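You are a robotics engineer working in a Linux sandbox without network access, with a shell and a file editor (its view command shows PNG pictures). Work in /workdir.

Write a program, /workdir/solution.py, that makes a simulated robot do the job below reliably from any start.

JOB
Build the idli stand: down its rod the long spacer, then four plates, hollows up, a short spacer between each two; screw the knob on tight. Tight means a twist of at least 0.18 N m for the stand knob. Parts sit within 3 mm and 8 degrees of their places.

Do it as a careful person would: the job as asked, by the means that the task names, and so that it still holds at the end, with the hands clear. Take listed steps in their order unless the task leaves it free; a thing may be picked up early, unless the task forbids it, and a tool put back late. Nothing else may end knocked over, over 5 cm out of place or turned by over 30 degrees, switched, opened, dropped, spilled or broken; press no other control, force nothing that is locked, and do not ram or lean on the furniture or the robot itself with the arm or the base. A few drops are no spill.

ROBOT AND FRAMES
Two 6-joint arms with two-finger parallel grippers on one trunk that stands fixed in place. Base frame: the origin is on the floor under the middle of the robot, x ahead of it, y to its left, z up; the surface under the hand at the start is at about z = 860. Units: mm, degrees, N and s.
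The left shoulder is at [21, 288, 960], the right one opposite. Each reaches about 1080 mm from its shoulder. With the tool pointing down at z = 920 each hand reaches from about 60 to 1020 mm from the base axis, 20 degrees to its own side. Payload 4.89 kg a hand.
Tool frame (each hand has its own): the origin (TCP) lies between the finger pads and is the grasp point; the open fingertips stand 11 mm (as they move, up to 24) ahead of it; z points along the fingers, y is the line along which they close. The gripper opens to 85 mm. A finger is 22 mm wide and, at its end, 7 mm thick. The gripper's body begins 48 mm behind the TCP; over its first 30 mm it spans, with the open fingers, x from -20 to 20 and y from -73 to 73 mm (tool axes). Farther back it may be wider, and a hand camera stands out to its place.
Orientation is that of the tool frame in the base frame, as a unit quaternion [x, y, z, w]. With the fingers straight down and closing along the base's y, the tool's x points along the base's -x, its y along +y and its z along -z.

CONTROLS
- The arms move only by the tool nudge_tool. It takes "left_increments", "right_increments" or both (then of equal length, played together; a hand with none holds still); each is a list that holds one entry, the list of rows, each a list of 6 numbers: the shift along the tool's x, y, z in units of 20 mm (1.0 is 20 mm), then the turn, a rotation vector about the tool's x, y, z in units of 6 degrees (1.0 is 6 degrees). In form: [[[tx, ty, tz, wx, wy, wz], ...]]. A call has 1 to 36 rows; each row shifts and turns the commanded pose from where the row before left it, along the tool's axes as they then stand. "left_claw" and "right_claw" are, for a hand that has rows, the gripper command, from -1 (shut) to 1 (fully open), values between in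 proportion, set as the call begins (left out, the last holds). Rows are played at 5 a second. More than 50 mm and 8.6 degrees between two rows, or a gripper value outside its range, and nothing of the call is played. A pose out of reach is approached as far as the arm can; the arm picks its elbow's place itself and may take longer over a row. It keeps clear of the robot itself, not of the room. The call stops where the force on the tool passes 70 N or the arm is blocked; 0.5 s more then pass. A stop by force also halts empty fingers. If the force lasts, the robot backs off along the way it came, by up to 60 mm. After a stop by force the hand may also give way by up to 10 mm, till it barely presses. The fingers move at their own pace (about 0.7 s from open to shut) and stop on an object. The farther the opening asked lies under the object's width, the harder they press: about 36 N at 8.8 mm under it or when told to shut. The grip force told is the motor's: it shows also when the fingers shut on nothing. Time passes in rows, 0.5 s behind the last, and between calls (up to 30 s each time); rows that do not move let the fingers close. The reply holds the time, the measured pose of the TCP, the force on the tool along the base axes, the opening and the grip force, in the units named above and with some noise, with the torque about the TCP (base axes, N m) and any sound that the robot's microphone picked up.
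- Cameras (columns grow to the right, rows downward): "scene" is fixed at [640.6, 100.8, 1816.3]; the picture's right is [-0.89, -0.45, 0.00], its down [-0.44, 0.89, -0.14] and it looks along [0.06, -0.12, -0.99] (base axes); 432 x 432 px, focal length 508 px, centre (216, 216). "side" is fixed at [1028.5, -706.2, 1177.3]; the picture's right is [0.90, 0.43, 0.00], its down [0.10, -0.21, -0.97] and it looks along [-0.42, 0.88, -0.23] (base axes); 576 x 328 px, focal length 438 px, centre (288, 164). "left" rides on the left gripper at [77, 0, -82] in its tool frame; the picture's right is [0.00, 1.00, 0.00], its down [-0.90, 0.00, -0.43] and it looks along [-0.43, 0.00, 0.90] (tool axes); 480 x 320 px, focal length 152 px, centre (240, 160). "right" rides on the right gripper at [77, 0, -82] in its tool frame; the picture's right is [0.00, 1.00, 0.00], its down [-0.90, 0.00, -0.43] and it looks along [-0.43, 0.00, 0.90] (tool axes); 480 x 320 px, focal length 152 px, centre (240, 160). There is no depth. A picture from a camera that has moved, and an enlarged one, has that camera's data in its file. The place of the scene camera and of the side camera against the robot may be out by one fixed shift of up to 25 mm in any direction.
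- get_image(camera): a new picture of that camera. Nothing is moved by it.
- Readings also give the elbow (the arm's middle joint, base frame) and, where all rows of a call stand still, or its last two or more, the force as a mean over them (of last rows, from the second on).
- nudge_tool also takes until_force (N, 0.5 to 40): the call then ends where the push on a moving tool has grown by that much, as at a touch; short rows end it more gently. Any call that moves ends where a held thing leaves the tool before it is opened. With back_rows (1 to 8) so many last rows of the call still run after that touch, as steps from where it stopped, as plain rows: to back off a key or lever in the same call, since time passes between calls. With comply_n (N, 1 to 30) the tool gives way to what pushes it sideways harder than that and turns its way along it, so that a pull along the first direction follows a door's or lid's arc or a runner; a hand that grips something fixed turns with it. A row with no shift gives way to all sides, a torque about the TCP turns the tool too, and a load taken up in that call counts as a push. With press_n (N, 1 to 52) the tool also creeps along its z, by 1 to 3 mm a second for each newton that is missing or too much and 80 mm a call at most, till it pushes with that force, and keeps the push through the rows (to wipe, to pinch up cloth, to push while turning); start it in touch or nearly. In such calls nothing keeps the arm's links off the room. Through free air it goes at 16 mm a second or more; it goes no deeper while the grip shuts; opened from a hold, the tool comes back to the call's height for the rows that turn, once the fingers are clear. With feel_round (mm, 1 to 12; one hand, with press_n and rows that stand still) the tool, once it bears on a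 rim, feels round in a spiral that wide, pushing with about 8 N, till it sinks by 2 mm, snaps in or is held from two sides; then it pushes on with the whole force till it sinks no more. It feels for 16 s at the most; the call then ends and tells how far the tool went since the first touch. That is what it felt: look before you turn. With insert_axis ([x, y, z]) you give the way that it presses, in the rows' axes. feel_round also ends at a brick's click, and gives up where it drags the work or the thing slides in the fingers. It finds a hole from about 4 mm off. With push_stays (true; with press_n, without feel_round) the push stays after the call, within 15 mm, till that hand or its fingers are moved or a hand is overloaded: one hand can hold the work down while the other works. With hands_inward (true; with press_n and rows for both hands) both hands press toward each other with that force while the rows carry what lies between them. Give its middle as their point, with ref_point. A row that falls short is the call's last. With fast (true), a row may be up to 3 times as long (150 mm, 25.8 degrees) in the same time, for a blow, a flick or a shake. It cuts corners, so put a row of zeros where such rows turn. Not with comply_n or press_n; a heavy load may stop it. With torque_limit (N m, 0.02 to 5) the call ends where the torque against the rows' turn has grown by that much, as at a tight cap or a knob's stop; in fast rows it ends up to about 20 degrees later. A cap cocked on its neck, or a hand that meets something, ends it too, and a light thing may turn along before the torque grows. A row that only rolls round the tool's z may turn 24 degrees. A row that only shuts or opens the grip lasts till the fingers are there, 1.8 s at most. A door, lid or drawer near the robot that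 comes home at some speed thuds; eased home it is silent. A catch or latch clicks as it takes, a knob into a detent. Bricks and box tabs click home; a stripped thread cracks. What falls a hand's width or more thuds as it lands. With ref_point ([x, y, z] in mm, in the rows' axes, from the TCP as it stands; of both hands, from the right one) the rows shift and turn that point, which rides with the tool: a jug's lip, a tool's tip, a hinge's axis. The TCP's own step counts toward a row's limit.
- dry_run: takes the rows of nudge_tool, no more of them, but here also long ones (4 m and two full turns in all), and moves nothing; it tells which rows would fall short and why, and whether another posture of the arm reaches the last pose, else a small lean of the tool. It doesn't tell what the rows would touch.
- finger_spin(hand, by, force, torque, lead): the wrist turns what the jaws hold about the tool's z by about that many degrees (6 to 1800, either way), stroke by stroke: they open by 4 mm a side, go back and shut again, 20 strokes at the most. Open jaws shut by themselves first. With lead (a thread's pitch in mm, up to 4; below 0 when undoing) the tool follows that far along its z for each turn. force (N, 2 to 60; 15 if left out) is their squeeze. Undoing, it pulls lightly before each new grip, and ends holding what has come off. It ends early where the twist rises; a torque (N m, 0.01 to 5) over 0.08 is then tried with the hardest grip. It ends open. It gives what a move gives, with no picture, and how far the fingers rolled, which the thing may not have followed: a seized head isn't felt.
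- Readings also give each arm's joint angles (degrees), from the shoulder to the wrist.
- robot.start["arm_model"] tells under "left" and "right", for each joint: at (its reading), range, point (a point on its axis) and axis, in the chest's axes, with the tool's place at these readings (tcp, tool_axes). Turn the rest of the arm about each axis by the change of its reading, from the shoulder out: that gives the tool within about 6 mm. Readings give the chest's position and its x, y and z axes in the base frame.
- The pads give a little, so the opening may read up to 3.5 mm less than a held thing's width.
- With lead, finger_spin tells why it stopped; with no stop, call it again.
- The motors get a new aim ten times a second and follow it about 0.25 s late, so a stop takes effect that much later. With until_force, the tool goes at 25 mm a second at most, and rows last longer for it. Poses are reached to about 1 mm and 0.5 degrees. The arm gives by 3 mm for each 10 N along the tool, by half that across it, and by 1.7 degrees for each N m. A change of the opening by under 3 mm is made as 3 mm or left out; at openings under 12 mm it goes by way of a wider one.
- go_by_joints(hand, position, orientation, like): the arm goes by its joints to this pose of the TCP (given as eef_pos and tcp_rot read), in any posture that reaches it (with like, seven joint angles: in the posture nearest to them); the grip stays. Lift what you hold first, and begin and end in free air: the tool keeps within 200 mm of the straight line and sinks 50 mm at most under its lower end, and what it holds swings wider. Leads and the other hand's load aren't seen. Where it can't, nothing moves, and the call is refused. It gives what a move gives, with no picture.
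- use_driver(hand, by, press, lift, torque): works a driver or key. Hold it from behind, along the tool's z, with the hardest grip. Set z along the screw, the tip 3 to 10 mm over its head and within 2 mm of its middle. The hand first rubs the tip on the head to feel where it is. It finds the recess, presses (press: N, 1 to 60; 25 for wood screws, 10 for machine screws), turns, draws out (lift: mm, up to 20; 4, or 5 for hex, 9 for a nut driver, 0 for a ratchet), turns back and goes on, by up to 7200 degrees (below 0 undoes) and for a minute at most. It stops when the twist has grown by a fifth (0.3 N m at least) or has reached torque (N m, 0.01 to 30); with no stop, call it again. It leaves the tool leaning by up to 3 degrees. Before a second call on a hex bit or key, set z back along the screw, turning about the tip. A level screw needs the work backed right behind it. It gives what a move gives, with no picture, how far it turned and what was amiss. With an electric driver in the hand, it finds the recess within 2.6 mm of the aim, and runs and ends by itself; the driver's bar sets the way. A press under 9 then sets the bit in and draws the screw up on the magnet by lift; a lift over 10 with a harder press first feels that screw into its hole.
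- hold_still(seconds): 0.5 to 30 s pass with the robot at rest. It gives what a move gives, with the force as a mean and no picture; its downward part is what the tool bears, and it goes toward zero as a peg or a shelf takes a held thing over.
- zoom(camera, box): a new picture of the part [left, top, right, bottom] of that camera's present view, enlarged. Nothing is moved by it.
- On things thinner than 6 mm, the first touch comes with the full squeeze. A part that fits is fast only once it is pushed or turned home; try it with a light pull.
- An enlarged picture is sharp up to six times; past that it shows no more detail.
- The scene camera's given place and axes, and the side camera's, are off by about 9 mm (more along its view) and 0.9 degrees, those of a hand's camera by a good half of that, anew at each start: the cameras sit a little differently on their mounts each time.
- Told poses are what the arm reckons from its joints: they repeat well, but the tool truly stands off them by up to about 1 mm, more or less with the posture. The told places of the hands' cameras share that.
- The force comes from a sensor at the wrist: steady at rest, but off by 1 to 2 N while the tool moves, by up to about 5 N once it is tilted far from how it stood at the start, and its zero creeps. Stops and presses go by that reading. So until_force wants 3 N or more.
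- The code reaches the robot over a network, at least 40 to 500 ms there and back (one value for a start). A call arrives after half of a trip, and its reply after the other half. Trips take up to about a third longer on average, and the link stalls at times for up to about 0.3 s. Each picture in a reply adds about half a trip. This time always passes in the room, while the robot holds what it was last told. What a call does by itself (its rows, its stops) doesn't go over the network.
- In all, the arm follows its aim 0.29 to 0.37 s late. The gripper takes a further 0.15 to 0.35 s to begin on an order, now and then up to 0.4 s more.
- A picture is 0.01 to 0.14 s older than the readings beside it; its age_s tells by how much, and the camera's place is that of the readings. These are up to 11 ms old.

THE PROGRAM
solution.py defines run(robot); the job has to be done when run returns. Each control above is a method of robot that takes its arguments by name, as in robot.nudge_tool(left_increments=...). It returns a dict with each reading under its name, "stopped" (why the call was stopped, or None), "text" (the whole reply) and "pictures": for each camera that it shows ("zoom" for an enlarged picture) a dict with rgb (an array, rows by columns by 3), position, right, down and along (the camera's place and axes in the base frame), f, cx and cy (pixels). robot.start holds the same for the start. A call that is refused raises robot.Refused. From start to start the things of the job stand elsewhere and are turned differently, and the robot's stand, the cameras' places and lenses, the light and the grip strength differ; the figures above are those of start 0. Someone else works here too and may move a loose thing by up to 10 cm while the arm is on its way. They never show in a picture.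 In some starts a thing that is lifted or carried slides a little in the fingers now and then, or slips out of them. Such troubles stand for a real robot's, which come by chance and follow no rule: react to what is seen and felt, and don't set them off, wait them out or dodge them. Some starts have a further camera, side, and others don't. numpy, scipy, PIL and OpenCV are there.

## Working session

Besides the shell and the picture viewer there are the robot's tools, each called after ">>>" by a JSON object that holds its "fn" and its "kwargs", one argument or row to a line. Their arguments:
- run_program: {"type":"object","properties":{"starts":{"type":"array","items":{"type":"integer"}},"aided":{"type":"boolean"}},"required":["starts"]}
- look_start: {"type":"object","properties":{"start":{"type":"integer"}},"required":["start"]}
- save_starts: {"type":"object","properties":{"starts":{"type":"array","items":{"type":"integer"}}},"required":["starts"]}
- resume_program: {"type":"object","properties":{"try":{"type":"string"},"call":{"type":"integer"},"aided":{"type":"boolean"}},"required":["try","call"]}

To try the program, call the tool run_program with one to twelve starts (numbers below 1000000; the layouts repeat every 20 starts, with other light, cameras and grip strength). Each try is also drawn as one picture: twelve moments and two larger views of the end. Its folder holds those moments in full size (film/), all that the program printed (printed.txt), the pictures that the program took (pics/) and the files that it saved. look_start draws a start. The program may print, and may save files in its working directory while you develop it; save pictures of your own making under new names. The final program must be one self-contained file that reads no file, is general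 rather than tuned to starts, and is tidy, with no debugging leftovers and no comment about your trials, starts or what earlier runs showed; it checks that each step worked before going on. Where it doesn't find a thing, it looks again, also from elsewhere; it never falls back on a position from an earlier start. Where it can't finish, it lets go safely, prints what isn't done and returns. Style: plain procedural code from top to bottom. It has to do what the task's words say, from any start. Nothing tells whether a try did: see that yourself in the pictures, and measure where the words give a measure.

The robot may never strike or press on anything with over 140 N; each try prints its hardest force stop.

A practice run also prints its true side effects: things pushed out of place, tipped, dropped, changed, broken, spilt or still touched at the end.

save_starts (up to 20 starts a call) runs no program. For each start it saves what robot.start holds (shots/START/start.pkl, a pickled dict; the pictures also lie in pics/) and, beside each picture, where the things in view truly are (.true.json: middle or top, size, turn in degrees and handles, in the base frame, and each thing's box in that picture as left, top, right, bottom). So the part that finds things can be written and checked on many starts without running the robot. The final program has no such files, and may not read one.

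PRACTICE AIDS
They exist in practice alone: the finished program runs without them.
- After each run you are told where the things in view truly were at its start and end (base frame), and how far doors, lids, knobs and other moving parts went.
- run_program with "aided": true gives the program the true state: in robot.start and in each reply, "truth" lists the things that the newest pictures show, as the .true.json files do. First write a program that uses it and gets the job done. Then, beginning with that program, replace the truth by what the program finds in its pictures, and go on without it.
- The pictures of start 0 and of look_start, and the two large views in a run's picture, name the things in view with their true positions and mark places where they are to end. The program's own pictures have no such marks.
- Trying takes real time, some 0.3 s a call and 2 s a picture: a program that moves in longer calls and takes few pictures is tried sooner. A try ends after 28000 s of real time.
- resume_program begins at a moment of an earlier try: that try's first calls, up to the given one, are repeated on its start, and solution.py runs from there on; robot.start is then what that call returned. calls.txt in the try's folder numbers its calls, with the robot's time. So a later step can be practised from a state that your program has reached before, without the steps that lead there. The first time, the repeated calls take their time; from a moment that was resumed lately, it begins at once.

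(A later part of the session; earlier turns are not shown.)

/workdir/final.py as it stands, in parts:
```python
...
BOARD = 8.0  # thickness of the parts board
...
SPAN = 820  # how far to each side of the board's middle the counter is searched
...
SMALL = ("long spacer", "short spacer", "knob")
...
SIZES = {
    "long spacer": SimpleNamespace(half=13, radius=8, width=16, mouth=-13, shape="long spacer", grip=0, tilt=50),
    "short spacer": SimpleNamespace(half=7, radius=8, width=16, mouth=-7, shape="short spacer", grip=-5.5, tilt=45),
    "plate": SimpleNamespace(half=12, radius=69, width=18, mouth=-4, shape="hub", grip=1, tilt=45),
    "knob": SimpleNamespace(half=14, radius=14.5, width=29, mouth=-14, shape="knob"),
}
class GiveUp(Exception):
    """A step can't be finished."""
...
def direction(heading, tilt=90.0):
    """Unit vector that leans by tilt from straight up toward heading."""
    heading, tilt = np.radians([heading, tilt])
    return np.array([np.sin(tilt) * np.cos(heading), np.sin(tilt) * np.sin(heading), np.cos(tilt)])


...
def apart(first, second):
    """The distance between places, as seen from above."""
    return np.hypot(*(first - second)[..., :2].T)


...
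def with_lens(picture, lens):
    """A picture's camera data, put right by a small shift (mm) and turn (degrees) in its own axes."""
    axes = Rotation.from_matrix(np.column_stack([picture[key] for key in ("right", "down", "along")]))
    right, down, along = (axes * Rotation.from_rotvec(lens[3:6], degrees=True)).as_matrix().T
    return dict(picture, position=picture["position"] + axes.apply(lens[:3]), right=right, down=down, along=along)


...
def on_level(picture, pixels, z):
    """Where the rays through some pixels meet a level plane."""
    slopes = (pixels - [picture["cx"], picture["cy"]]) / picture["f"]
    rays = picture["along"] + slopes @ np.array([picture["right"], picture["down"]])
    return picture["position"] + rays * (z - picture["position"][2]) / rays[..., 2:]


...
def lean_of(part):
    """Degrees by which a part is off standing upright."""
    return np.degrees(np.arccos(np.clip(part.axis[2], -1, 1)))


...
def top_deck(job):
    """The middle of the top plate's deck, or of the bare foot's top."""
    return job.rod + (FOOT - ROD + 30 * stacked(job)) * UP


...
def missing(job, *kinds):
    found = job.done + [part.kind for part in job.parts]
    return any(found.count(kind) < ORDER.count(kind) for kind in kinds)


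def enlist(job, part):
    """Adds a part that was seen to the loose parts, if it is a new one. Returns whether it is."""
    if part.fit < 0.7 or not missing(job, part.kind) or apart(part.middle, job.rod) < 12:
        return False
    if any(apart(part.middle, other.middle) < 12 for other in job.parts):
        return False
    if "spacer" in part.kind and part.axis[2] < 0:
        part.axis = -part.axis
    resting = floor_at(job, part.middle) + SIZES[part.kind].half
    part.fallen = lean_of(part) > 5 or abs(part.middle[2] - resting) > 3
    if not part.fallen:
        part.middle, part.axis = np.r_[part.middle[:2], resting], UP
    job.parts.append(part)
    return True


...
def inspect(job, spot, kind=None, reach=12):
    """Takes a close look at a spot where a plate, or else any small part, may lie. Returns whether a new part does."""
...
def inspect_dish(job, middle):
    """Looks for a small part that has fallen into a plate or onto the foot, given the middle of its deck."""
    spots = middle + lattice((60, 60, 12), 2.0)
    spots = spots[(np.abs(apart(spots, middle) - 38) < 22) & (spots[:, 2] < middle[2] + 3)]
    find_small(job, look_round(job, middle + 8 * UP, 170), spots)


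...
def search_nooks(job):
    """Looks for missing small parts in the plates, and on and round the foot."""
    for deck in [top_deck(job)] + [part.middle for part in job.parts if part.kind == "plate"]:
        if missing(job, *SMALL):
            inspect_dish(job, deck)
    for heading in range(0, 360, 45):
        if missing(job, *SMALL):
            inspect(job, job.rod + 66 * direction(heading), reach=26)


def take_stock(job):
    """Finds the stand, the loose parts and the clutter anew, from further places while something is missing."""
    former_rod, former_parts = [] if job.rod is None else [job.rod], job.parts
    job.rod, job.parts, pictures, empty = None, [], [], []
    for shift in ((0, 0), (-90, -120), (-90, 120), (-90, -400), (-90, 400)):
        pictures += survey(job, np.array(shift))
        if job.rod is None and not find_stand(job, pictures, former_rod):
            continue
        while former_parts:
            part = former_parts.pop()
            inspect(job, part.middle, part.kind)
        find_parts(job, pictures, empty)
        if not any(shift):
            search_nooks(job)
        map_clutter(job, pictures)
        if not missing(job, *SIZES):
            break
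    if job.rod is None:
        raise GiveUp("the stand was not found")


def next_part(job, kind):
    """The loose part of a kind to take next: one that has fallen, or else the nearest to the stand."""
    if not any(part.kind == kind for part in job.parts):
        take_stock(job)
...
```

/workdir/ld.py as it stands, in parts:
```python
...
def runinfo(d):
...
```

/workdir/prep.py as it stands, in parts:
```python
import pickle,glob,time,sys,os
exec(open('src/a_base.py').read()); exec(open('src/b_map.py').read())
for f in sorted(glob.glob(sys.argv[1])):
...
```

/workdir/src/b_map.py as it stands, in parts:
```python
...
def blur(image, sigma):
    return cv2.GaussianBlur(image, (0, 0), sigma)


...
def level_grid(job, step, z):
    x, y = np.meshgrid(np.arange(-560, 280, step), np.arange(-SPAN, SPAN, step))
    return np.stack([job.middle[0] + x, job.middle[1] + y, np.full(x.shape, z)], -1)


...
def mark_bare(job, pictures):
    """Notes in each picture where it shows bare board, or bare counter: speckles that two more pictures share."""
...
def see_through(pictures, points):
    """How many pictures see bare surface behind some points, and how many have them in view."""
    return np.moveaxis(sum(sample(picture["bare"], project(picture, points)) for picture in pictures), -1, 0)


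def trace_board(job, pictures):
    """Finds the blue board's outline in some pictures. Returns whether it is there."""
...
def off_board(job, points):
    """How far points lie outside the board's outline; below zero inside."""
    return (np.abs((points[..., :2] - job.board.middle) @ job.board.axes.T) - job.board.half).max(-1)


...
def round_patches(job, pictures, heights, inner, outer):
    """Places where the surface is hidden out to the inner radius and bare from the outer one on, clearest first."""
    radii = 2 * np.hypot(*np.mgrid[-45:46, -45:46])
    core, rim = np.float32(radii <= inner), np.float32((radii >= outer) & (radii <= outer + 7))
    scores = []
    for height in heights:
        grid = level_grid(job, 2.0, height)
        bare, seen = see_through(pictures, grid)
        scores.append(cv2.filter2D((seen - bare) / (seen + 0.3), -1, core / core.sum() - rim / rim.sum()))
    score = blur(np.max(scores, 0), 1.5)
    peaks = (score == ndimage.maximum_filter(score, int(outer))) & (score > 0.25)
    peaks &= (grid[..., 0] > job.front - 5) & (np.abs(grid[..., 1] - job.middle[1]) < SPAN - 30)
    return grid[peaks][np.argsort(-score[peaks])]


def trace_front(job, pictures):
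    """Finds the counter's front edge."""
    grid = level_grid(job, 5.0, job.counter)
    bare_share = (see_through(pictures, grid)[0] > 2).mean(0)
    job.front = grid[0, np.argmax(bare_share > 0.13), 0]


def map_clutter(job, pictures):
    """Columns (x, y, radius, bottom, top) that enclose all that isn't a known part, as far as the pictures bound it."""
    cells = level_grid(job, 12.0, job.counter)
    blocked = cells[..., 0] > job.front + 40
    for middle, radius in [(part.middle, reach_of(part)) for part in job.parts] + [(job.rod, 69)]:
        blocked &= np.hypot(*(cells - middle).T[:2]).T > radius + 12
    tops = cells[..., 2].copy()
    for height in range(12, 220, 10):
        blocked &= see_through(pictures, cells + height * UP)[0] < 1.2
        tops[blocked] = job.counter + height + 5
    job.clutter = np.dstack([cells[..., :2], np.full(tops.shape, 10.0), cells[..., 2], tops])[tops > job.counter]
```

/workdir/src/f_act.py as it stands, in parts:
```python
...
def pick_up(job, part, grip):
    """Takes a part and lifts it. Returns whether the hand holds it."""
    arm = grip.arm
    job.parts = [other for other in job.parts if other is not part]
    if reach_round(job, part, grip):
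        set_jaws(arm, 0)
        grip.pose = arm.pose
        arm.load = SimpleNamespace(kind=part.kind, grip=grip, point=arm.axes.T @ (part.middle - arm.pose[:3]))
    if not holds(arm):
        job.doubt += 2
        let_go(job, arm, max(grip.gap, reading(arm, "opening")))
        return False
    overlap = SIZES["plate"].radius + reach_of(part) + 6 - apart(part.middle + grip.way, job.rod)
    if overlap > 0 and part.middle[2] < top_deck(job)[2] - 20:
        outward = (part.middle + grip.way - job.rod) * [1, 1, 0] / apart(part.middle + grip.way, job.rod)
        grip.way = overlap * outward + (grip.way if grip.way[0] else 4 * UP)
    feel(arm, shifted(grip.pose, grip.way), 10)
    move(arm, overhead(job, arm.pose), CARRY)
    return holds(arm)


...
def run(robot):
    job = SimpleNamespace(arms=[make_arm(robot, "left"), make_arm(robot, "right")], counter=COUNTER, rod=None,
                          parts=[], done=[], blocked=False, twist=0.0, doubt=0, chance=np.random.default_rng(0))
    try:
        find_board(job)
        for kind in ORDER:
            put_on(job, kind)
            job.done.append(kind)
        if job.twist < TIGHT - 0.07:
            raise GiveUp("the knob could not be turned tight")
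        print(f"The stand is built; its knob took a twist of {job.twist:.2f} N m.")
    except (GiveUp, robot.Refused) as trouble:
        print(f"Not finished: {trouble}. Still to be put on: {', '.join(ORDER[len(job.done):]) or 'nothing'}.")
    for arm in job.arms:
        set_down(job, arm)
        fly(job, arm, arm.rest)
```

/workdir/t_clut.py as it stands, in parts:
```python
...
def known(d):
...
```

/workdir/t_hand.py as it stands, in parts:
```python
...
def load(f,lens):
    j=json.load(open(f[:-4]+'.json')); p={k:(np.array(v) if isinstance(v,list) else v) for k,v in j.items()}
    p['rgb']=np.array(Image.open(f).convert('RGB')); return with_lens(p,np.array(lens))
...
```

```bash
cd /workdir && python3 - <<'E'
import re,glob,collections
D=collections.defaultdict(list)
for f in sorted(glob.glob('runs/02[0-7]_*/log.txt')):
    for l in open(f):
        m=re.search(r'enlist ([a-z ]+)@\[(.*?)\] lean([\d.]+) fit([\d.]+).*= (True|False)',l)
        if m and m.group(1)!='plate': D[m.group(1)].append((float(m.group(4)),float(m.group(3)),m.group(5)[0],f[5:17]))
for k,v in D.items():
    print(k,len(v)); print('  ',' '.join('%.2f/%d%s:%s'%(a,b,c,d[-3:]) for a,b,c,d in sorted(v) if 0.55<a<1.15))
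E
```

```text
short spacer 278
   0.56/63F:132 0.56/86F:204 0.57/50F:132 0.57/62F:132 0.57/68F:132 0.58/56F:132 0.58/69F:132 0.58/93F:132 0.59/54F:132 0.59/59F:132 0.59/74F:132 0.59/97F:204 0.60/87F:132 0.61/55F:132 0.61/85F:132 0.61/87F:132 0.62/57F:204 0.62/88F:204 0.62/88F:132 0.62/89F:132 0.62/92F:204 0.62/96F:132 0.63/54F:132 0.63/56F:132 0.63/63F:132 0.64/87F:132 0.65/59F:132 0.65/61F:132 0.65/75F:204 0.66/62F:132 0.67/54F:132 0.67/56F:132 0.67/90F:132 0.68/53F:132 0.68/54F:132 0.68/54F:132 0.69/53F:132 0.69/54F:132 0.69/61F:132 0.69/94F:204 0.69/95F:204 0.70/54F:132 0.70/59F:132 0.70/62F:132 0.71/54F:132 0.72/61T:208 0.72/85F:132 0.73/54F:132 0.73/54F:132 0.73/57F:102 0.73/57T:208 0.73/92F:204 0.73/95F:204 0.73/106F:132 0.74/53F:132 0.74/60F:132 0.75/54F:132 0.75/61F:132 0.76/59T:208 0.76/87F:204 0.76/98F:204 0.77/69F:132 0.78/70F:132 0.78/103F:132 0.79/58T:208 0.80/58T:208 0.80/62T:208 0.80/87T:201 0.81/58T:208 0.81/72F:132 0.81/87T:201 0.81/87T:201 0.81/88T:201 0.82/70F:132 0.82/88T:201 0.83/76F:132 0.84/72F:132 0.86/56F:132 0.86/92F:204 0.89/55F:132 0.90/65F:132 0.91/57T:208 0.92/57T:208 0.93/72F:132 0.94/71F:132 1.01/69F:132 1.01/70F:132 1.02/69F:132 1.02/70F:132 1.04/69F:132 1.04/69F:132 1.06/88T:132 1.10/0T:201 1.10/87T:208
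knob 151
   0.56/32F:201 0.97/177T:132 0.98/0T:132 1.03/94T:103 1.04/0T:207 1.04/65T:114 1.05/168T:102 1.08/0T:207 1.12/0T:107 1.14/0T:121 1.14/93T:102 1.14/178T:103
long spacer 85
   0.56/61F:132 0.58/92F:132 0.59/62F:204 0.59/68F:107 0.62/71F:208 0.62/86F:132 0.66/34F:204 0.66/70F:208 0.69/70F:132 0.70/72F:208 0.71/88F:204 0.72/88F:208 0.72/89F:208 0.73/88F:208 0.74/72F:132 0.76/59F:132 0.76/70F:132 0.81/66F:132 0.81/92F:132 0.82/68F:132 0.84/71F:102 0.87/72F:132 0.90/72F:132 1.07/89T:204 1.08/87T:132 1.11/0T:114
```

```bash
cd /workdir && cat ld.py; cat > t_rank.py <<'E'
from t_clut import *
d='runs/027_start204'
job,pics,lens=runinfo(d); pics=pics[2:16]; job.rod,job.parts=known(d)
mark_bare(job,pics); trace_board(job,pics); trace_front(job,pics)
b=job.counter+BOARD
radii = 2 * np.hypot(*np.mgrid[-45:46, -45:46]); inner,outer=6,18
core, rim = np.float32(radii <= inner), np.float32((radii >= outer) & (radii <= outer + 7))
scores=[]
for h in (b+4,b+14,b+26):
    grid=level_grid(job,2.0,h); bare,seen=see_through(pics,grid)
    scores.append(cv2.filter2D((seen - bare) / (seen + 0.3), -1, core / core.sum() - rim / rim.sum()))
score=blur(np.max(scores,0),1.5)
peaks = (score == ndimage.maximum_filter(score, int(outer))) & (score > 0.25)
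peaks &= (grid[..., 0] > job.front - 5) & (np.abs(grid[..., 1] - job.middle[1]) < SPAN - 30)
P=grid[peaks]; S=score[peaks]; o=np.argsort(-S)
for i in o[:30]: print(P[i],'%.2f'%S[i],'off %.0f'%off_board(job,P[i]))
print(job.board)
E
python3 t_rank.py
```

```text
import pickle,glob,time,sys,os
for _f in sorted(glob.glob('src/[a-z]_*.py')): exec(open(_f).read())
np.set_printoptions(precision=2,suppress=True,linewidth=200)
KIND={'stand knob':'knob','long spacer':'long spacer','short spacer':'short spacer','idli plate':'plate','idli stand foot':'foot'}
def tilt_of(a): return np.degrees(np.arccos(np.clip(a[2],-1,1)))
def draw(pic,part,col=(255,0,0),k=1,im=None):
    im=cv2.resize(pic['rgb'],None,fx=k,fy=k,interpolation=cv2.INTER_CUBIC) if im is None else im
    eye=pic['position']-part.middle; eye/=np.linalg.norm(eye); s=np.cross(part.axis,eye+1e-6); s/=np.linalg.norm(s)
    A=np.array([np.cross(s,part.axis),s,part.axis])
    P=edges_seen(part.kind,3*round(np.degrees(np.arccos(part.axis@eye))/3))[0]@A+part.middle
    for u,v in project(pic,P)*k: cv2.circle(im,(int(u),int(v)),0 if k==1 else 1,col,-1)
    return im
import json,re
from PIL import Image
def loadpic(f,lens=None):
    j=json.load(open(f[:-4]+'.json')); p={k:(np.array(v) if isinstance(v,list) else v) for k,v in j.items()}
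    p['rgb']=np.array(Image.open(f).convert('RGB')); return p if lens is None else with_lens(p,np.array(lens))
def runinfo(d):
    t=open(d+'/log.txt').read(); lens={};cs=[]
    for n,l,c in re.findall(r'calibrate (\w+) = None (\[.*\]) ([\d.]+)',t): lens[n]=eval(l); cs.append(float(c))
    m=re.search(r'trace_board \(pic,pic\) = True \(array\((\[.*?\])\)',t); mid=np.array(eval(m.group(1)))
    fs=[f for f in sorted(glob.glob(d+'/pics/*.png'),key=lambda f:int(os.path.basename(f).split('_')[0])) if re.search('(left|right).png',f) and '/000_' not in f]
    pics=[loadpic(f,lens[f.split('_')[-1][:-4]]) for f in fs]
    job=SimpleNamespace(span=540,counter=np.mean(cs),middle=mid,done=[],parts=[],rod=None)
    return job,pics,lens
[567. -89. 894.] 0.85 off -40
[ 585. -209.  894.] 0.83 off -50
[ 567. -149.  894.] 0.82 off -40
[627. -89. 894.] 0.82 off -100
[535. 335. 894.] 0.65 off 74
[ 513. -535.  894.] 0.56 off 276
[571. 339. 894.] 0.55 off 78
[ 771. -619.  894.] 0.54 off 360
[ 475. -143.  894.] 0.53 off 52
[ 349. -581.  894.] 0.53 off 322
[ 915. -615.  894.] 0.51 off 356
[873. 147. 894.] 0.50 off 48
[517. 523. 894.] 0.49 off 262
[903. 613. 894.] 0.49 off 352
[521. -13. 894.] 0.48 off 6
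[ 323. -513.  894.] 0.47 off 254
[ 433. -601.  894.] 0.47 off 342
[461. 603. 894.] 0.44 off 342
[ 879. -353.  894.] 0.44 off 94
[279. 535. 894.] 0.44 off 274
[907. 185. 894.] 0.44 off 82
[ 813. -377.  894.] 0.44 off 118
[697. 211. 894.] 0.42 off -50
[689.   9. 894.] 0.42 off -136
[899. 413. 894.] 0.42 off 152
[647. 219. 894.] 0.42 off -42
[ 653. -507.  894.] 0.42 off 248
[825. 591. 894.] 0.41 off 330
[ 951. -539.  894.] 0.41 off 280
[ 405. -725.  894.] 0.41 off 466
namespace(middle=array([676.,   1.]), half=array([260., 149.]), axes=array([[ 0.,  1.],
       [-1.,  0.]]))
```

```bash
cd /workdir && ls -ld --time-style=full-iso runs/02[3-7]_* | awk '{print $6,$7,$9}' | cut -c1-19,30-; ls -l --time-style=full-iso final.py solution.py; for d in runs/027_*; do tail -1 $d/calls.txt | cut -c1-60; grep cpu $d/printed.txt; done; nproc
```

```text
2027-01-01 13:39:20 runs/023_start102
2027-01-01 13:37:22 runs/023_start103
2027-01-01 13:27:38 runs/023_start105
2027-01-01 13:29:41 runs/023_start106
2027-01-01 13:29:13 runs/023_start107
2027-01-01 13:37:20 runs/023_start108
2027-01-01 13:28:39 runs/023_start109
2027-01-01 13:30:12 runs/023_start110
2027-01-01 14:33:04 runs/024_start102
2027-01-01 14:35:53 runs/024_start103
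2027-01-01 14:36:48 runs/024_start111
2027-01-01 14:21:16 runs/024_start112
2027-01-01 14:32:48 runs/024_start114
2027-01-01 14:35:20 runs/024_start115
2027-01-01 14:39:30 runs/024_start117
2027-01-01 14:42:43 runs/024_start118
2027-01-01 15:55:10 runs/025_start112
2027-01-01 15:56:53 runs/025_start117
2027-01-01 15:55:15 runs/025_start121
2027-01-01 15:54:34 runs/025_start123
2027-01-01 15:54:18 runs/025_start124
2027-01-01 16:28:24 runs/025_start132
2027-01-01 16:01:36 runs/025_start138
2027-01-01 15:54:22 runs/025_start140
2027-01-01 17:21:41 runs/026_start132
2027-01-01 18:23:03 runs/027_start200
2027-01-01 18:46:51 runs/027_start201
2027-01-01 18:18:44 runs/027_start202
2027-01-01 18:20:51 runs/027_start203
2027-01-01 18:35:51 runs/027_start204
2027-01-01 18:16:50 runs/027_start205
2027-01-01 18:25:09 runs/027_start206
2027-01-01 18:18:36 runs/027_start207
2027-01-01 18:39:26 runs/027_start208
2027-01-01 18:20:50 runs/027_start209
-rw-r--r-- 1 agent agent 61481 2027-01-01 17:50:38.156167598 +0000 final.py
-rw-r--r-- 1 agent agent 65091 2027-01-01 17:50:38.157935080 +0000 solution.py
507 1272.1 s nudge_tool
cpu 36
1199 3018.5 s nudge_tool
cpu 323
445 996.6 s nudge_tool
cpu 27
474 1137.0 s nudge_tool
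cpu 37
766 1923.0 s nudge_tool
cpu 297
420 914.1 s nudge_tool
cpu 31
580 1403.5 s nudge_tool
cpu 41
494 1073.6 s nudge_tool
cpu 40
968 2368.6 s nudge_tool
cpu 146
462 1090.5 s nudge_tool
cpu 32
2
```

```bash
cd /workdir && cp -r src src_v4 && python3 - <<'E'
import re
def sub(f,a,b):
    t=open(f).read(); assert t.count(a)==1,(f,a,t.count(a)); open(f,'w').write(t.replace(a,b))
sub('src/d_find.py','''def enlist(job, part):
    """Adds a part that was seen to the loose parts, if it is a new one. Returns whether it is."""
    if part.fit < 0.7 or not missing(job, part.kind) or apart(part.middle, job.rod) < 12:
        return False
    if any(apart(part.middle, other.middle) < 12 for other in job.parts):
        return False
''','''def is_doubtful(part):
    """Whether a fit might be a glint or the end of a handle, which can pass for a spacer, most of all a leaning one."""
    return "spacer" in part.kind and part.fit < (1.2 if 10 < lean_of(part) < 80 else 0.95)


def enlist(job, part, last_resort=False):
    """Adds a part that was seen to the loose parts, if it is a new one. Returns whether it did."""
    if part.fit < 0.7 or not missing(job, part.kind) or apart(part.middle, job.rod) < 12:
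        return False
    if any(apart(part.middle, other.middle) < 12 for other in job.parts):
        return False
    if is_doubtful(part) and not last_resort:
        job.maybe.append(part)
        return False
''')
sub('src/d_find.py','''    """Looks for missing small parts in the plates, and on and round the foot."""
    for deck in [top_deck(job)] + [part.middle for part in job.parts if part.kind == "plate"]:
        if missing(job, *SMALL):
            inspect_dish(job, deck)
    for heading in range(0, 360, 45):
        if missing(job, *SMALL):
            inspect(job, job.rod + 66 * direction(heading), reach=26)
''','''    """Looks for missing small parts round and on the foot, and in the plates."""
    for heading in range(0, 360, 45):
        if missing(job, *SMALL):
            inspect(job, job.rod + 66 * direction(heading), reach=26)
    for deck in [top_deck(job)] + [part.middle for part in job.parts if part.kind == "plate"]:
        if missing(job, *SMALL):
            inspect_dish(job, deck)
''')
sub('src/d_find.py','''    job.rod, job.parts, pictures, empty = None, [], [], []
''','''    job.rod, job.parts, job.maybe, pictures, empty = None, [], [], [], []
''')
sub('src/d_find.py','''        map_clutter(job, pictures)
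        if not missing(job, *SIZES):
            break
    if job.rod is None:
        raise GiveUp("the stand was not found")
''','''        if not missing(job, *SIZES):
            break
    if job.rod is None:
        raise GiveUp("the stand was not found")
    for part in sorted(job.maybe, key=lambda part: -part.fit):
        if all(apart(part.middle, spot) > 12 for spot in job.misses):
            enlist(job, part, last_resort=True)
    map_clutter(job, pictures)
''')
sub('src/f_act.py','''        job.doubt += 2
''','''        job.doubt += 2
        job.misses.append(part.middle)
''')
sub('src/f_act.py','''                          parts=[], done=[], blocked=False, twist=0.0, doubt=0, chance=np.random.default_rng(0))
''','''                          parts=[], maybe=[], misses=[], done=[], blocked=False, twist=0.0, doubt=0,
                          chance=np.random.default_rng(0))
''')
sub('src/b_map.py','''    """Places where the surface is hidden out to the inner radius and bare from the outer one on, clearest first."""
''','''    """Places where the surface is hidden out to the inner radius and bare from the outer one on.
    Those come first that are clearest and not far from the board."""
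''')
sub('src/b_map.py','''    return grid[peaks][np.argsort(-score[peaks])]
''','''    remoteness = np.clip(off_board(job, grid[peaks]) - 100, 0, 150) / 1000
    return grid[peaks][np.argsort(remoteness - score[peaks])]
''')
E
sh build.sh; awk 'length>120' final.py; grep -E "enlist|> inspect|take_stock|reach_round = F|STOP|\|" runs/027_*208*/log.txt | cut -c1-130 | grep -v plate | sed -n 1,70p
```

```text
1285 final.py
   6    14 > take_stock 
  81   185   > inspect  [604.2 -51.4 894.2]
  88   202     - enlist short spacer@[603.  -51.5 875.2] lean0.0 fit1.54 = True  
  88   202   > inspect  [614.2 -99.4 894.2]
  94   214     - enlist short spacer@[614.  -99.6 875.2] lean0.0 fit1.59 = True  
  94   214   > inspect  [ 596.2 -157.4  894.2]
 100   224     - enlist short spacer@[ 596.  -156.6  875.2] lean0.0 fit1.55 = True  
 100   224   > inspect  [674.2 -39.4 894.2]
 106   237     - enlist long spacer@[674.1 -39.4 881.2] lean0.0 fit1.51 = True  
 106   237   > inspect  [ 646.2 -201.4  894.2]
 112   247     - enlist knob@[ 646.2 -198.8  882.2] lean0.0 fit1.31 = True  
 112   247 < take_stock = None  22s
 150   351   !! STOP stopped in row 5 (right hand): the held thing left the tool; the commanded pose is now the measured one
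 201   498   !! STOP stopped in row 9 (right hand): the held thing left the tool; the commanded pose is now the measured one
 201   498   |  heard: thud, thud
 201   498   > inspect  [603.  -51.8 875.2] short spacer
 208   508     - enlist knob@[590.4 -53.6 889.6] lean96.4 fit0.30 = False  
 208   508   > take_stock 
 245   570     > inspect  [ 646.2 -198.8  882.2] knob
 252   584       - enlist knob@[ 645.9 -197.7  882.2] lean0.0 fit1.27 = True  
 252   584     > inspect  [ 596.  -156.6  875.2] short spacer
 258   597       - enlist short spacer@[ 595.8 -156.5  875.2] lean0.0 fit1.54 = True  
 258   597     > inspect  [614.  -99.6 875.2] short spacer
 264   609       - enlist short spacer@[613.9 -99.8 875.2] lean0.0 fit1.47 = True  
 289   681     > inspect  [ 434.2 -165.4  894.2]
 296   696       - enlist long spacer@[ 429.6 -158.   867.9] lean88.6 fit0.73 = False  
 296   696     > inspect  [592.2 384.6 894.2]
 303   710       - enlist short spacer@[604.3 378.7 874.5] lean57.9 fit0.92 = True  
 303   710   < take_stock = None  16s
 307   730     < reach_round = False  
 310   738     > inspect  [604.3 378.7 874.5] short spacer
 316   747       - enlist long spacer@[600.7 383.3 879.9] lean71.4 fit0.62 = False  
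 316   747     > take_stock 
 376   872       > inspect  [613.9 -99.8 875.2] short spacer
 383   889         - enlist short spacer@[614.2 -99.3 875.2] lean0.0 fit1.58 = True  
 383   889       > inspect  [ 595.8 -156.5  875.2] short spacer
 389   900         - enlist short spacer@[ 596.2 -156.8  875.2] lean0.0 fit1.52 = True  
 389   900       > inspect  [ 645.9 -197.7  882.2] knob
 395   912         - enlist knob@[ 646.2 -197.9  882.2] lean0.0 fit1.38 = True  
 395   912       > inspect  [ 432.2 -165.4  894.2]
 401   927         - enlist long spacer@[ 429.6 -158.   868.1] lean89.3 fit0.72 = False  
 401   927       > inspect  [590.2 384.6 894.2]
 408   942         - enlist short spacer@[603.8 378.4 874.2] lean57.4 fit0.91 = True  
 408   942     < take_stock = None  17s
 412   960     < reach_round = False  
 415   968     > inspect  [603.8 378.4 874.2] short spacer
 421   977       - enlist short spacer@[603.5 378.8 874.2] lean59.0 fit0.76 = True  
 425   996     < reach_round = False  
 428  1003     > inspect  [603.5 378.8 874.2] short spacer
 434  1013       - enlist short spacer@[603.2 378.7 874.1] lean58.6 fit0.80 = True  
 438  1031     < reach_round = False  
 441  1039     > inspect  [603.2 378.7 874.1] short spacer
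 447  1049       - enlist short spacer@[604.3 378.5 873.6] lean58.7 fit0.79 = True  
 451  1067     < reach_round = False  
 454  1075     > inspect  [604.3 378.5 873.6] short spacer
 460  1084       - enlist short spacer@[603.8 383.4 868.6] lean62.9 fit0.80 = True  
 464  1103     < reach_round = False  
 467  1110     > inspect  [603.8 383.4 868.6] short spacer
 473  1121       - enlist short spacer@[604.2 378.6 874.1] lean58.1 fit0.81 = True  
 477  1144     < reach_round = False  
 480  1152     > inspect  [604.2 378.6 874.1] short spacer
 486  1164       - enlist long spacer@[600.7 383.  879.5] lean72.7 fit0.70 = False  
 486  1164     > take_stock 
 522  1226       > inspect  [ 646.2 -197.9  882.2] knob
 529  1240         - enlist knob@[ 646.5 -198.2  882.2] lean0.0 fit1.35 = True  
 529  1240       > inspect  [ 596.2 -156.8  875.2] short spacer
 535  1253         - enlist short spacer@[ 596.  -156.6  875.2] lean0.0 fit1.55 = True  
 535  1253       > inspect  [614.2 -99.3 875.2] short spacer
 541  1266         - enlist short spacer@[613.9 -99.3 875.2] lean0.0 fit1.47 = True  
 566  1341       > inspect  [ 434.2 -165.4  894.2]
```

```bash
cd /workdir && grep -A5 -E "> inspect  \[ *43[0-9]" runs/027_*208*/log.txt | cut -c1-150; ls runs/027_start208/pics | grep -E "^(29[0-6]|39[6-9]|40[01]|56[6-9]|57[0-3])_" | grep png; cat mont.py
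```

```text
 289   681     > inspect  [ 434.2 -165.4  894.2]
 296   696       - fit_loose long spacer = long spacer@[ 429.6 -158.   867.9] lean88.6 fit0.73  
 296   696       - fit_loose short spacer = short spacer@[ 433.1 -164.4  873.5] lean88.6 fit0.73  
 296   696       - fit_loose knob = knob@[ 439.7 -161.3  874. ] lean91.4 fit0.36  
 296   696       - enlist long spacer@[ 429.6 -158.   867.9] lean88.6 fit0.73 = False  
 296   696     < inspect = False  
--
 395   912       > inspect  [ 432.2 -165.4  894.2]
 401   927         - fit_loose long spacer = long spacer@[ 429.6 -158.   868.1] lean89.3 fit0.72  
 401   927         - fit_loose short spacer = short spacer@[ 432.9 -164.6  873.5] lean90.7 fit0.76  
 401   927         - fit_loose knob = knob@[ 440.6 -159.8  873.7] lean85.0 fit0.36  
 401   927         - enlist long spacer@[ 429.6 -158.   868.1] lean89.3 fit0.72 = False  
 401   927       < inspect = False  
--
 566  1341       > inspect  [ 434.2 -165.4  894.2]
 573  1355         - fit_loose long spacer = long spacer@[ 429.4 -157.8  868.2] lean88.6 fit0.72  
 573  1355         - fit_loose short spacer = short spacer@[ 432.8 -164.2  873.3] lean89.3 fit0.71  
 573  1355         - fit_loose knob = knob@[ 425.  -165.6  876.2] lean90.4 fit0.38  
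 573  1355         - enlist long spacer@[ 429.4 -157.8  868.2] lean88.6 fit0.72 = False  
 573  1355       < inspect = False  
--
 685  1607       > inspect  [ 434.2 -165.4  894.2]
 691  1622         - fit_loose long spacer = long spacer@[ 429.5 -158.4  869. ] lean88.6 fit0.67  
 691  1622         - fit_loose short spacer = short spacer@[ 432.9 -163.3  868.7] lean92.8 fit1.10  
 691  1622         - fit_loose knob = knob@[ 425.2 -165.9  877.3] lean90.0 fit0.36  
 691  1622         - enlist short spacer@[ 432.9 -163.3  868.7] lean87.2 fit1.10 = True  
 691  1622       < inspect = True  
290_zoom.png
292_zoom.png
294_zoom.png
296_zoom.png
396_zoom.png
398_zoom.png
400_zoom.png
567_right.png
569_right.png
571_right.png
import sys,cv2,numpy as np,os
out=sys.argv[1]; cols=int(sys.argv[2]); fs=sys.argv[3:]
W,H=int(os.environ.get('W',480)),int(os.environ.get('H',320))
ims=[]
for f in fs:
    im=cv2.imread(f); s=min(W/im.shape[1],H/im.shape[0])
    im=cv2.resize(im,None,fx=s,fy=s,interpolation=cv2.INTER_AREA if s<1 else cv2.INTER_CUBIC)
    c=np.zeros((H,W,3),np.uint8); c[:im.shape[0],:im.shape[1]]=im[:H,:W]
    cv2.putText(c,os.path.basename(f)[:-4],(3,14),0,0.45,(0,255,255),1); ims.append(c)
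while len(ims)%cols: ims.append(np.zeros((H,W,3),np.uint8))
cv2.imwrite(out,np.vstack([np.hstack(ims[i:i+cols]) for i in range(0,len(ims),cols)]))
```

```bash
cd /workdir && p=runs/027_start208/pics; ls $p | grep -E "^(68[5-9]|69[01])_.*png"; python3 mont.py v/m.png 3 $p/292_zoom.png $p/294_zoom.png $p/296_zoom.png $(ls $p/68[6-9]_*png $p/69[01]_*png 2>/dev/null)
```

```text
687_right.png
689_right.png
691_right.png
```

View /workdir/v/m.png

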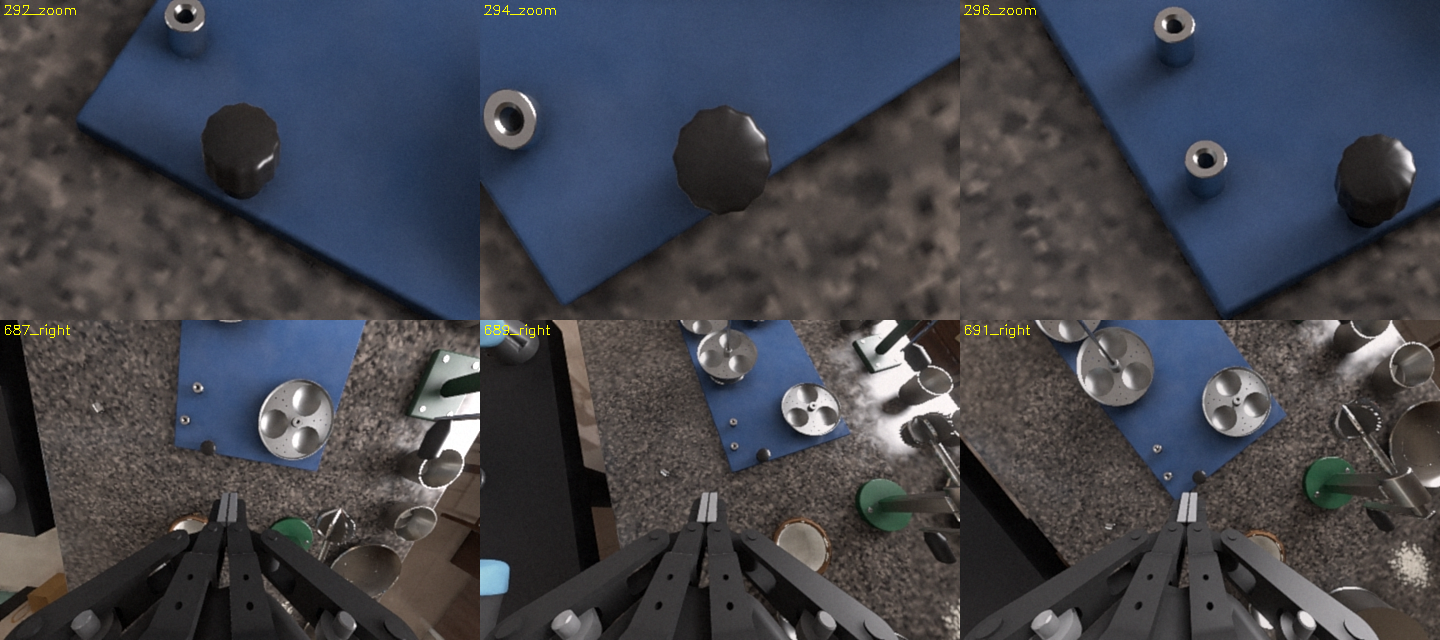

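```bash
cd /workdir && cat > t_zoomat.py <<'E'
from ld import *
def zooms_at(d,xy,z=872,tol=14):
    out=[]
    for f in sorted(glob.glob(d+'/pics/*zoom.png'),key=lambda f:int(os.path.basename(f).split('_')[0])):
        j=json.load(open(f[:-4]+'.json')); p={k:(np.array(v) if isinstance(v,list) else v) for k,v in j.items()}
        w,h=Image.open(f).size
        if apart(on_level(p,np.array([w/2,h/2]),z),np.array([*xy,0]))<tol: out.append(f)
    return out
if __name__=='__main__':
    print(' '.join(zooms_at(sys.argv[1],[float(v) for v in sys.argv[2:4]])))
E
fs=$(python3 t_zoomat.py runs/027_start208 433 -164); echo $fs; python3 mont.py v/m.png 3 $(echo $fs | cut -d' ' -f1-3,10-12)
```

```text
runs/027_start208/pics/337_zoom.png runs/027_start208/pics/339_zoom.png runs/027_start208/pics/341_zoom.png runs/027_start208/pics/448_zoom.png runs/027_start208/pics/450_zoom.png runs/027_start208/pics/452_zoom.png runs/027_start208/pics/627_zoom.png runs/027_start208/pics/629_zoom.png runs/027_start208/pics/631_zoom.png runs/027_start208/pics/748_zoom.png runs/027_start208/pics/750_zoom.png runs/027_start208/pics/752_zoom.png runs/027_start208/pics/757_zoom.png
```

View /workdir/v/m.png

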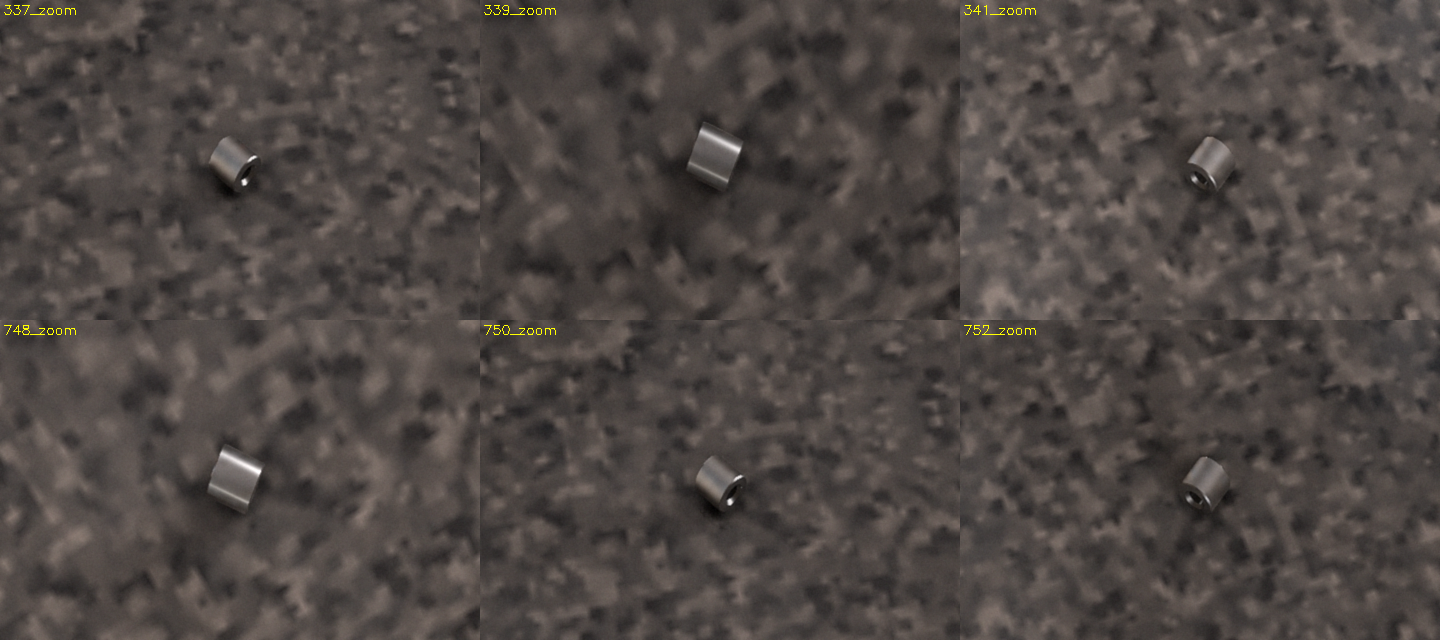

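```bash
cd /workdir && cat > mk_loose.py <<'E'
from ld import *
items=[]
for d in sorted(glob.glob('runs/02[0-9]_*')+glob.glob('runs/03*')):
    if not os.path.exists(d+'/log.txt'): continue
    t=open(d+'/log.txt').read()
    lens={};cs=[]
    for n,l,c in re.findall(r'calibrate (\w+) = None (\[.*\]) ([\d.]+)',t): lens[n]=eval(l); cs.append(float(c))
    if len(lens)<2: continue
    fs=sorted(glob.glob(d+'/pics/*zoom.json'),key=lambda f:int(os.path.basename(f).split('_')[0]))
    J=[json.load(open(f)) for f in fs]
    k=0; L=t.split('\n')
    for i,l in enumerate(L):
        m=re.search(r'> inspect  \[(.*?)\](.*)',l)
        if not m or 'plate' in m.group(2) or 'fit_loose' not in L[i+1]: continue
        spot=np.array(m.group(1).split(),float); got=[]
        res=[re.search(r'= ([a-z ]+)@\[(.*?)\] lean([\d.]+) fit([\d.-]+)',x).groups() for x in L[i+1:i+4]]
        for q in range(k,len(J)):
            p={a:(np.array(v) if isinstance(v,list) else v) for a,v in J[q].items()}
            w,h=Image.open(fs[q][:-4]+'png').size
            if apart(on_level(p,np.array([w/2,h/2]),876),spot)<9 and 90<h*np.linalg.norm(p['position']-np.r_[spot[:2],876])/p['f']<125:
                got.append(q)
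                if len(got)==3: break
            else: got=[]
        if len(got)==3:
            k=got[-1]+1; items.append(dict(d=d,spot=spot,files=[fs[q][:-4]+'png' for q in got],lens=lens,counter=np.mean(cs),res=res))
pickle.dump(items,open('data/loose.pkl','wb')); print(len(items)); print(J[0])
E
python3 mk_loose.py
```

```text
0
{'position': [539.1, 155.5, 1194.9], 'right': [-0.8668, -0.4987, 0.0015], 'down': [-0.4919, 0.8547, -0.1658], 'along': [0.0814, -0.1444, -0.9862], 'f': 901.0, 'cx': 245.9, 'cy': 616.3, 'age_s': 0.107}
```

```bash
cd /workdir && python3 -c "
from PIL import Image
print(Image.open('runs/027_start208/pics/337_zoom.png').size)"; cat runs/027_start208/pics/337_zoom.json; grep -m2 calibrate runs/027_start208/log.txt; sed -i 's/ and 90<h\*np.linalg.norm(p\[.position.\]-np.r_\[spot\[:2\],876\])\/p\[.f.\]<125//' mk_loose.py; grep -n "apart(on_level" mk_loose.py; python3 mk_loose.py
```

```text
(480, 320)
{"position": [394.2, -390.8, 1197.5], "right": [0.9846, -0.1743, 0.0046], "down": [-0.1712, -0.9713, -0.1654], "along": [0.0334, 0.162, -0.9862], "f": 912.3, "cx": 264.0, "cy": 613.0, "age_s": 0.115}  21    37   - calibrate left = None [1.16, -7.66, 2.01, 0.44, -0.39, -0.5] 859.69 3s
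  36    63   - calibrate right = None [7.95, 5.44, -1.34, -0.2, 0.24, -0.31] 860.63 3s
20:            if apart(on_level(p,np.array([w/2,h/2]),876),spot)<9:
278
{'position': [539.1, 155.5, 1194.9], 'right': [-0.8668, -0.4987, 0.0015], 'down': [-0.4919, 0.8547, -0.1658], 'along': [0.0814, -0.1444, -0.9862], 'f': 901.0, 'cx': 245.9, 'cy': 616.3, 'age_s': 0.107}
```

```bash
cd /workdir && python3 - <<'E'
t=open('mk_loose.py').read()
t=t.replace("""            if apart(on_level(p,np.array([w/2,h/2]),876),spot)<9:
                got.append(q)""","""            e,n=min((apart(on_level(with_lens(p,np.array(v)),np.array([w/2,h/2]),876),spot),n) for n,v in lens.items())
            if e<6 and h*np.linalg.norm(p['position']-np.r_[spot[:2],876])/p['f']>90:
                got.append((q,n))""").replace("k=got[-1]+1;","k=got[-1][0]+1;").replace("files=[fs[q][:-4]+'png' for q in got]","files=[(fs[q][:-4]+'png',n) for q,n in got]").replace("; print(J[0])","")
t=t.replace("""        if len(got)==3:
            k=""","""        if len(got)==3 and got[0][0]-k<45:
            k=""")
t=t.replace("items=[]","items=[]")
t=t.replace("    k=0; L=","    m=re.search(r'trace_board \\(pic,pic\\) = True \\(array\\((\\[.*?\\])\\)',t)\n    k=0; L=")
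open('mk_loose.py','w').write(t)
E
python3 mk_loose.py; python3 - <<'E'
import pickle,collections
I=pickle.load(open('/workdir/data/loose.pkl','rb'))
print(collections.Counter(i['d'][5:] for i in I))
for i in I:
    b=max(i['res'],key=lambda r:float(r[3]))
    if float(b[3])>0.68 and float(b[2])>8: print(i['d'][5:],i['spot'],b,i['files'][0][0][-13:])
E
```

```text
304
Counter({'025_start132': 60, '026_start132': 44, '027_start208': 35, '027_start204': 17, '024_start117': 11, '024_start118': 9, '025_start117': 8, '025_start138': 8, '023_start110': 7, '025_start124': 7, '023_start107': 6, '023_start102': 5, '023_start106': 5, '023_start109': 5, '024_start111': 5, '024_start115': 5, '025_start121': 5, '025_start123': 5, '025_start140': 5, '027_start202': 5, '027_start205': 5, '027_start206': 5, '027_start207': 5, '027_start209': 5, '023_start103': 4, '023_start105': 4, '024_start102': 4, '024_start103': 4, '027_start203': 4, '024_start114': 3, '024_start112': 2, '025_start112': 1, '027_start201': 1})
023_start103 [ 636.6 -211.   894.1] ('knob', ' 634.8 -209.9  873.3', '178.4', '1.16') /134_zoom.png
023_start103 [ 634.8 -209.9  873.3] ('knob', ' 634.8 -210.   873.7', '178.5', '1.19') /289_zoom.png
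024_start103 [ 636.8 -211.   894.2] ('knob', ' 635.6 -210.4  873.4', '177.7', '1.17') /135_zoom.png
024_start112 [ 583.  -309.   893.7] ('knob', ' 581.6 -310.   873.6', '178.3', '1.16') /124_zoom.png
024_start114 [ 636.  -133.   893.8] ('knob', ' 635.1 -131.   873.3', '65.6', '1.04') /146_zoom.png
024_start115 [ 476.  -256.   893.9] ('knob', ' 473.3 -254.   874. ', '177.8', '1.16') /122_zoom.png
024_start117 [ 680.9 -215.6  893.7] ('knob', ' 682.4 -215.   873.2', '178.6', '1.20') /117_zoom.png
024_start117 [ 682.4 -215.   873.2] ('knob', ' 682.2 -214.6  873.2', '178.6', '1.24') /337_zoom.png
024_start117 [ 680.9 -123.6  867.7] ('knob', ' 682.9 -121.1  882.7', '93.6', '1.56') /509_zoom.png
025_start112 [ 583.  -309.   893.2] ('knob', ' 581.4 -310.   873. ', '178.7', '1.24') /124_zoom.png
025_start117 [ 680.9 -215.6  894.4] ('knob', ' 681.8 -215.4  874.2', '179.0', '1.21') /118_zoom.png
025_start117 [ 681.8 -215.4  874.2] ('knob', ' 682.1 -215.3  873.9', '178.8', '1.25') /315_zoom.png
025_start123 [ 638.  -211.7  894.1] ('knob', ' 635.7 -210.9  873.4', '177.3', '1.15') /144_zoom.png
025_start124 [ 464.  -140.   894.1] ('knob', ' 469.3 -142.5  873.3', '177.6', '1.36') /146_zoom.png
025_start132 [ 583.7 -309.   893.4] ('knob', ' 582.2 -309.5  873.1', '177.5', '1.22') /129_zoom.png
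025_start132 [ 582.2 -309.5  873.1] ('knob', ' 582.1 -309.5  873.4', '177.5', '1.21') /216_zoom.png
025_start132 [697.7 -79.  893.4] ('long spacer', '700.9 -79.3 875.1', '87.3', '1.08') /280_zoom.png
025_start132 [ 582.1 -309.5  873.4] ('knob', ' 581.7 -309.4  872.7', '178.6', '1.22') /490_zoom.png
025_start132 [ 614.6 -209.3  874.4] ('short spacer', ' 612.9 -210.7  874.3', '88.6', '1.06') /632_zoom.png
025_start132 [ 529.7 -297.   859.4] ('knob', ' 528.8 -298.2  874. ', '91.4', '1.27') /747_zoom.png
025_start132 [875.7 245.  893.4] ('short spacer', '883.8 240.9 860.4', '72.2', '0.93') /839_zoom.png
025_start132 [ 604.2   47.4 1020.4] ('short spacer', '607.8  39.9 879. ', '60.3', '0.74') /883_zoom.png
025_start132 [5.8490e+02 8.0000e-01 1.0204e+03] ('short spacer', '579.9 -13.7 867.5', '72.9', '0.81') /889_zoom.png
025_start132 [ 604.2  -45.9 1020.4] ('short spacer', '621.  -40.8 868.9', '54.0', '0.69') 1031_zoom.png
025_start132 [5.8490e+02 8.0000e-01 1.0204e+03] ('long spacer', '585.9 -26.4 868.2', '68.4', '0.82') 1155_zoom.png
025_start132 [ 604.2  -45.9 1020.4] ('short spacer', '626.9 -41.9 863.3', '54.4', '0.73') 1164_zoom.png
025_start132 [5.8490e+02 8.0000e-01 1.0204e+03] ('short spacer', '580.7 -20.1 865.6', '70.8', '0.81') 1301_zoom.png
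025_start132 [ 604.2  -45.9 1020.4] ('short spacer', '620.5 -38.7 866.8', '54.0', '0.71') 1311_zoom.png
025_start132 [ 603.7   47.3 1020.4] ('short spacer', '615.1  36.1 867.2', '53.7', '0.69') 1429_zoom.png
025_start132 [5.8440e+02 6.0000e-01 1.0204e+03] ('short spacer', '580.5  -9.2 864.8', '65.7', '0.91') 1435_zoom.png
025_start132 [ 603.7  -46.  1020.4] ('short spacer', '622.6 -40.4 866.9', '54.0', '0.75') 1445_zoom.png
025_start132 [5.8440e+02 6.0000e-01 1.0204e+03] ('short spacer', '599.5   5.2 868.4', '56.0', '0.75') 1567_zoom.png
025_start132 [ 603.7  -46.  1020.4] ('short spacer', '621.  -41.  867.2', '61.7', '0.75') 1576_zoom.png
026_start132 [622.1 335.  893.1] ('short spacer', '626.3 329.6 873.2', '55.9', '0.89') /897_zoom.png
026_start132 [318.1 523.  893.1] ('long spacer', '325.5 530.5 873.8', '59.9', '0.76') /910_zoom.png
026_start132 [874.1 241.  893.1] ('short spacer', '866.9 251.3 866.4', '70.7', '0.76') /954_zoom.png
026_start132 [586.1 335.  893.1] ('short spacer', '599.2 333.6 869. ', '61.1', '0.69') 1080_zoom.png
026_start132 [5.8400e+02 2.0000e-01 1.0201e+03] ('short spacer', '579.5 -12.4 868. ', '72.9', '0.84') 1151_zoom.png
026_start132 [ 603.4  -46.4 1020.1] ('short spacer', '624.6 -40.  864.8', '53.0', '0.74') 1160_zoom.png
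026_start132 [874.1 165.  893.1] ('short spacer', '884.1 176.5 860.1', '69.8', '0.77') 1222_zoom.png
026_start132 [876.1 239.  893.1] ('short spacer', '867.2 251.7 865.4', '70.7', '0.82') 1231_zoom.png
026_start132 [ 424.1 -733.   893.1] ('knob', ' 417.2 -739.4  872.3', '177.1', '0.97') 1356_zoom.png
026_start132 [586.1 337.  893.1] ('short spacer', '593.6 325.7 871.4', '54.8', '0.70') 1421_zoom.png
026_start132 [ 438.1 -309.   893.1] ('knob', ' 434.1 -307.6  873.2', '92.9', '1.16') 1428_zoom.png
027_start203 [ 636.2 -210.8  894. ] ('knob', ' 635.6 -210.7  873.9', '177.2', '1.19') /136_zoom.png
027_start204 [ 513. -533.  894.] ('short spacer', ' 524.9 -523.5  870.2', '95.6', '0.69') /139_zoom.png
027_start204 [ 647.1   47.4 1021. ] ('short spacer', '648.4  26.5 870.7', '95.0', '0.73') /227_zoom.png
027_start204 [ 471. -145.  894.] ('knob', ' 469.9 -141.9  873.4', '179.3', '1.37') /334_zoom.png
027_start208 [ 434.2 -165.4  894.2] ('long spacer', ' 429.6 -158.   867.9', '88.6', '0.73') /337_zoom.png
027_start208 [592.2 384.6 894.2] ('short spacer', '604.3 378.7 874.5', '57.9', '0.92') /345_zoom.png
027_start208 [ 432.2 -165.4  894.2] ('short spacer', ' 432.9 -164.6  873.5', '90.7', '0.76') /448_zoom.png
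027_start208 [590.2 384.6 894.2] ('short spacer', '603.8 378.4 874.2', '57.4', '0.91') /455_zoom.png
027_start208 [603.8 378.4 874.2] ('short spacer', '603.5 378.8 874.2', '59.0', '0.76') /469_zoom.png
027_start208 [603.5 378.8 874.2] ('short spacer', '603.2 378.7 874.1', '58.6', '0.80') /482_zoom.png
027_start208 [603.2 378.7 874.1] ('short spacer', '604.3 378.5 873.6', '58.7', '0.79') /496_zoom.png
027_start208 [604.3 378.5 873.6] ('short spacer', '603.8 383.4 868.6', '62.9', '0.80') /510_zoom.png
027_start208 [603.8 383.4 868.6] ('short spacer', '604.2 378.6 874.1', '58.1', '0.81') /523_zoom.png
027_start208 [604.2 378.6 874.1] ('short spacer', '604.  378.1 873.3', '56.1', '0.74') /537_zoom.png
027_start208 [ 434.2 -165.4  894.2] ('long spacer', ' 429.4 -157.8  868.2', '88.6', '0.72') /627_zoom.png
027_start208 [590.2 384.6 894.2] ('short spacer', '604.  378.4 873.8', '57.4', '0.73') /634_zoom.png
027_start208 [604.  378.4 873.8] ('short spacer', '602.9 384.6 870.8', '61.0', '0.72') /647_zoom.png
027_start208 [602.9 384.6 870.8] ('short spacer', '603.9 378.7 874.1', '58.2', '0.70') /661_zoom.png
027_start208 [ 434.2 -165.4  894.2] ('short spacer', ' 432.9 -163.3  868.7', '92.8', '1.10') /748_zoom.png
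```

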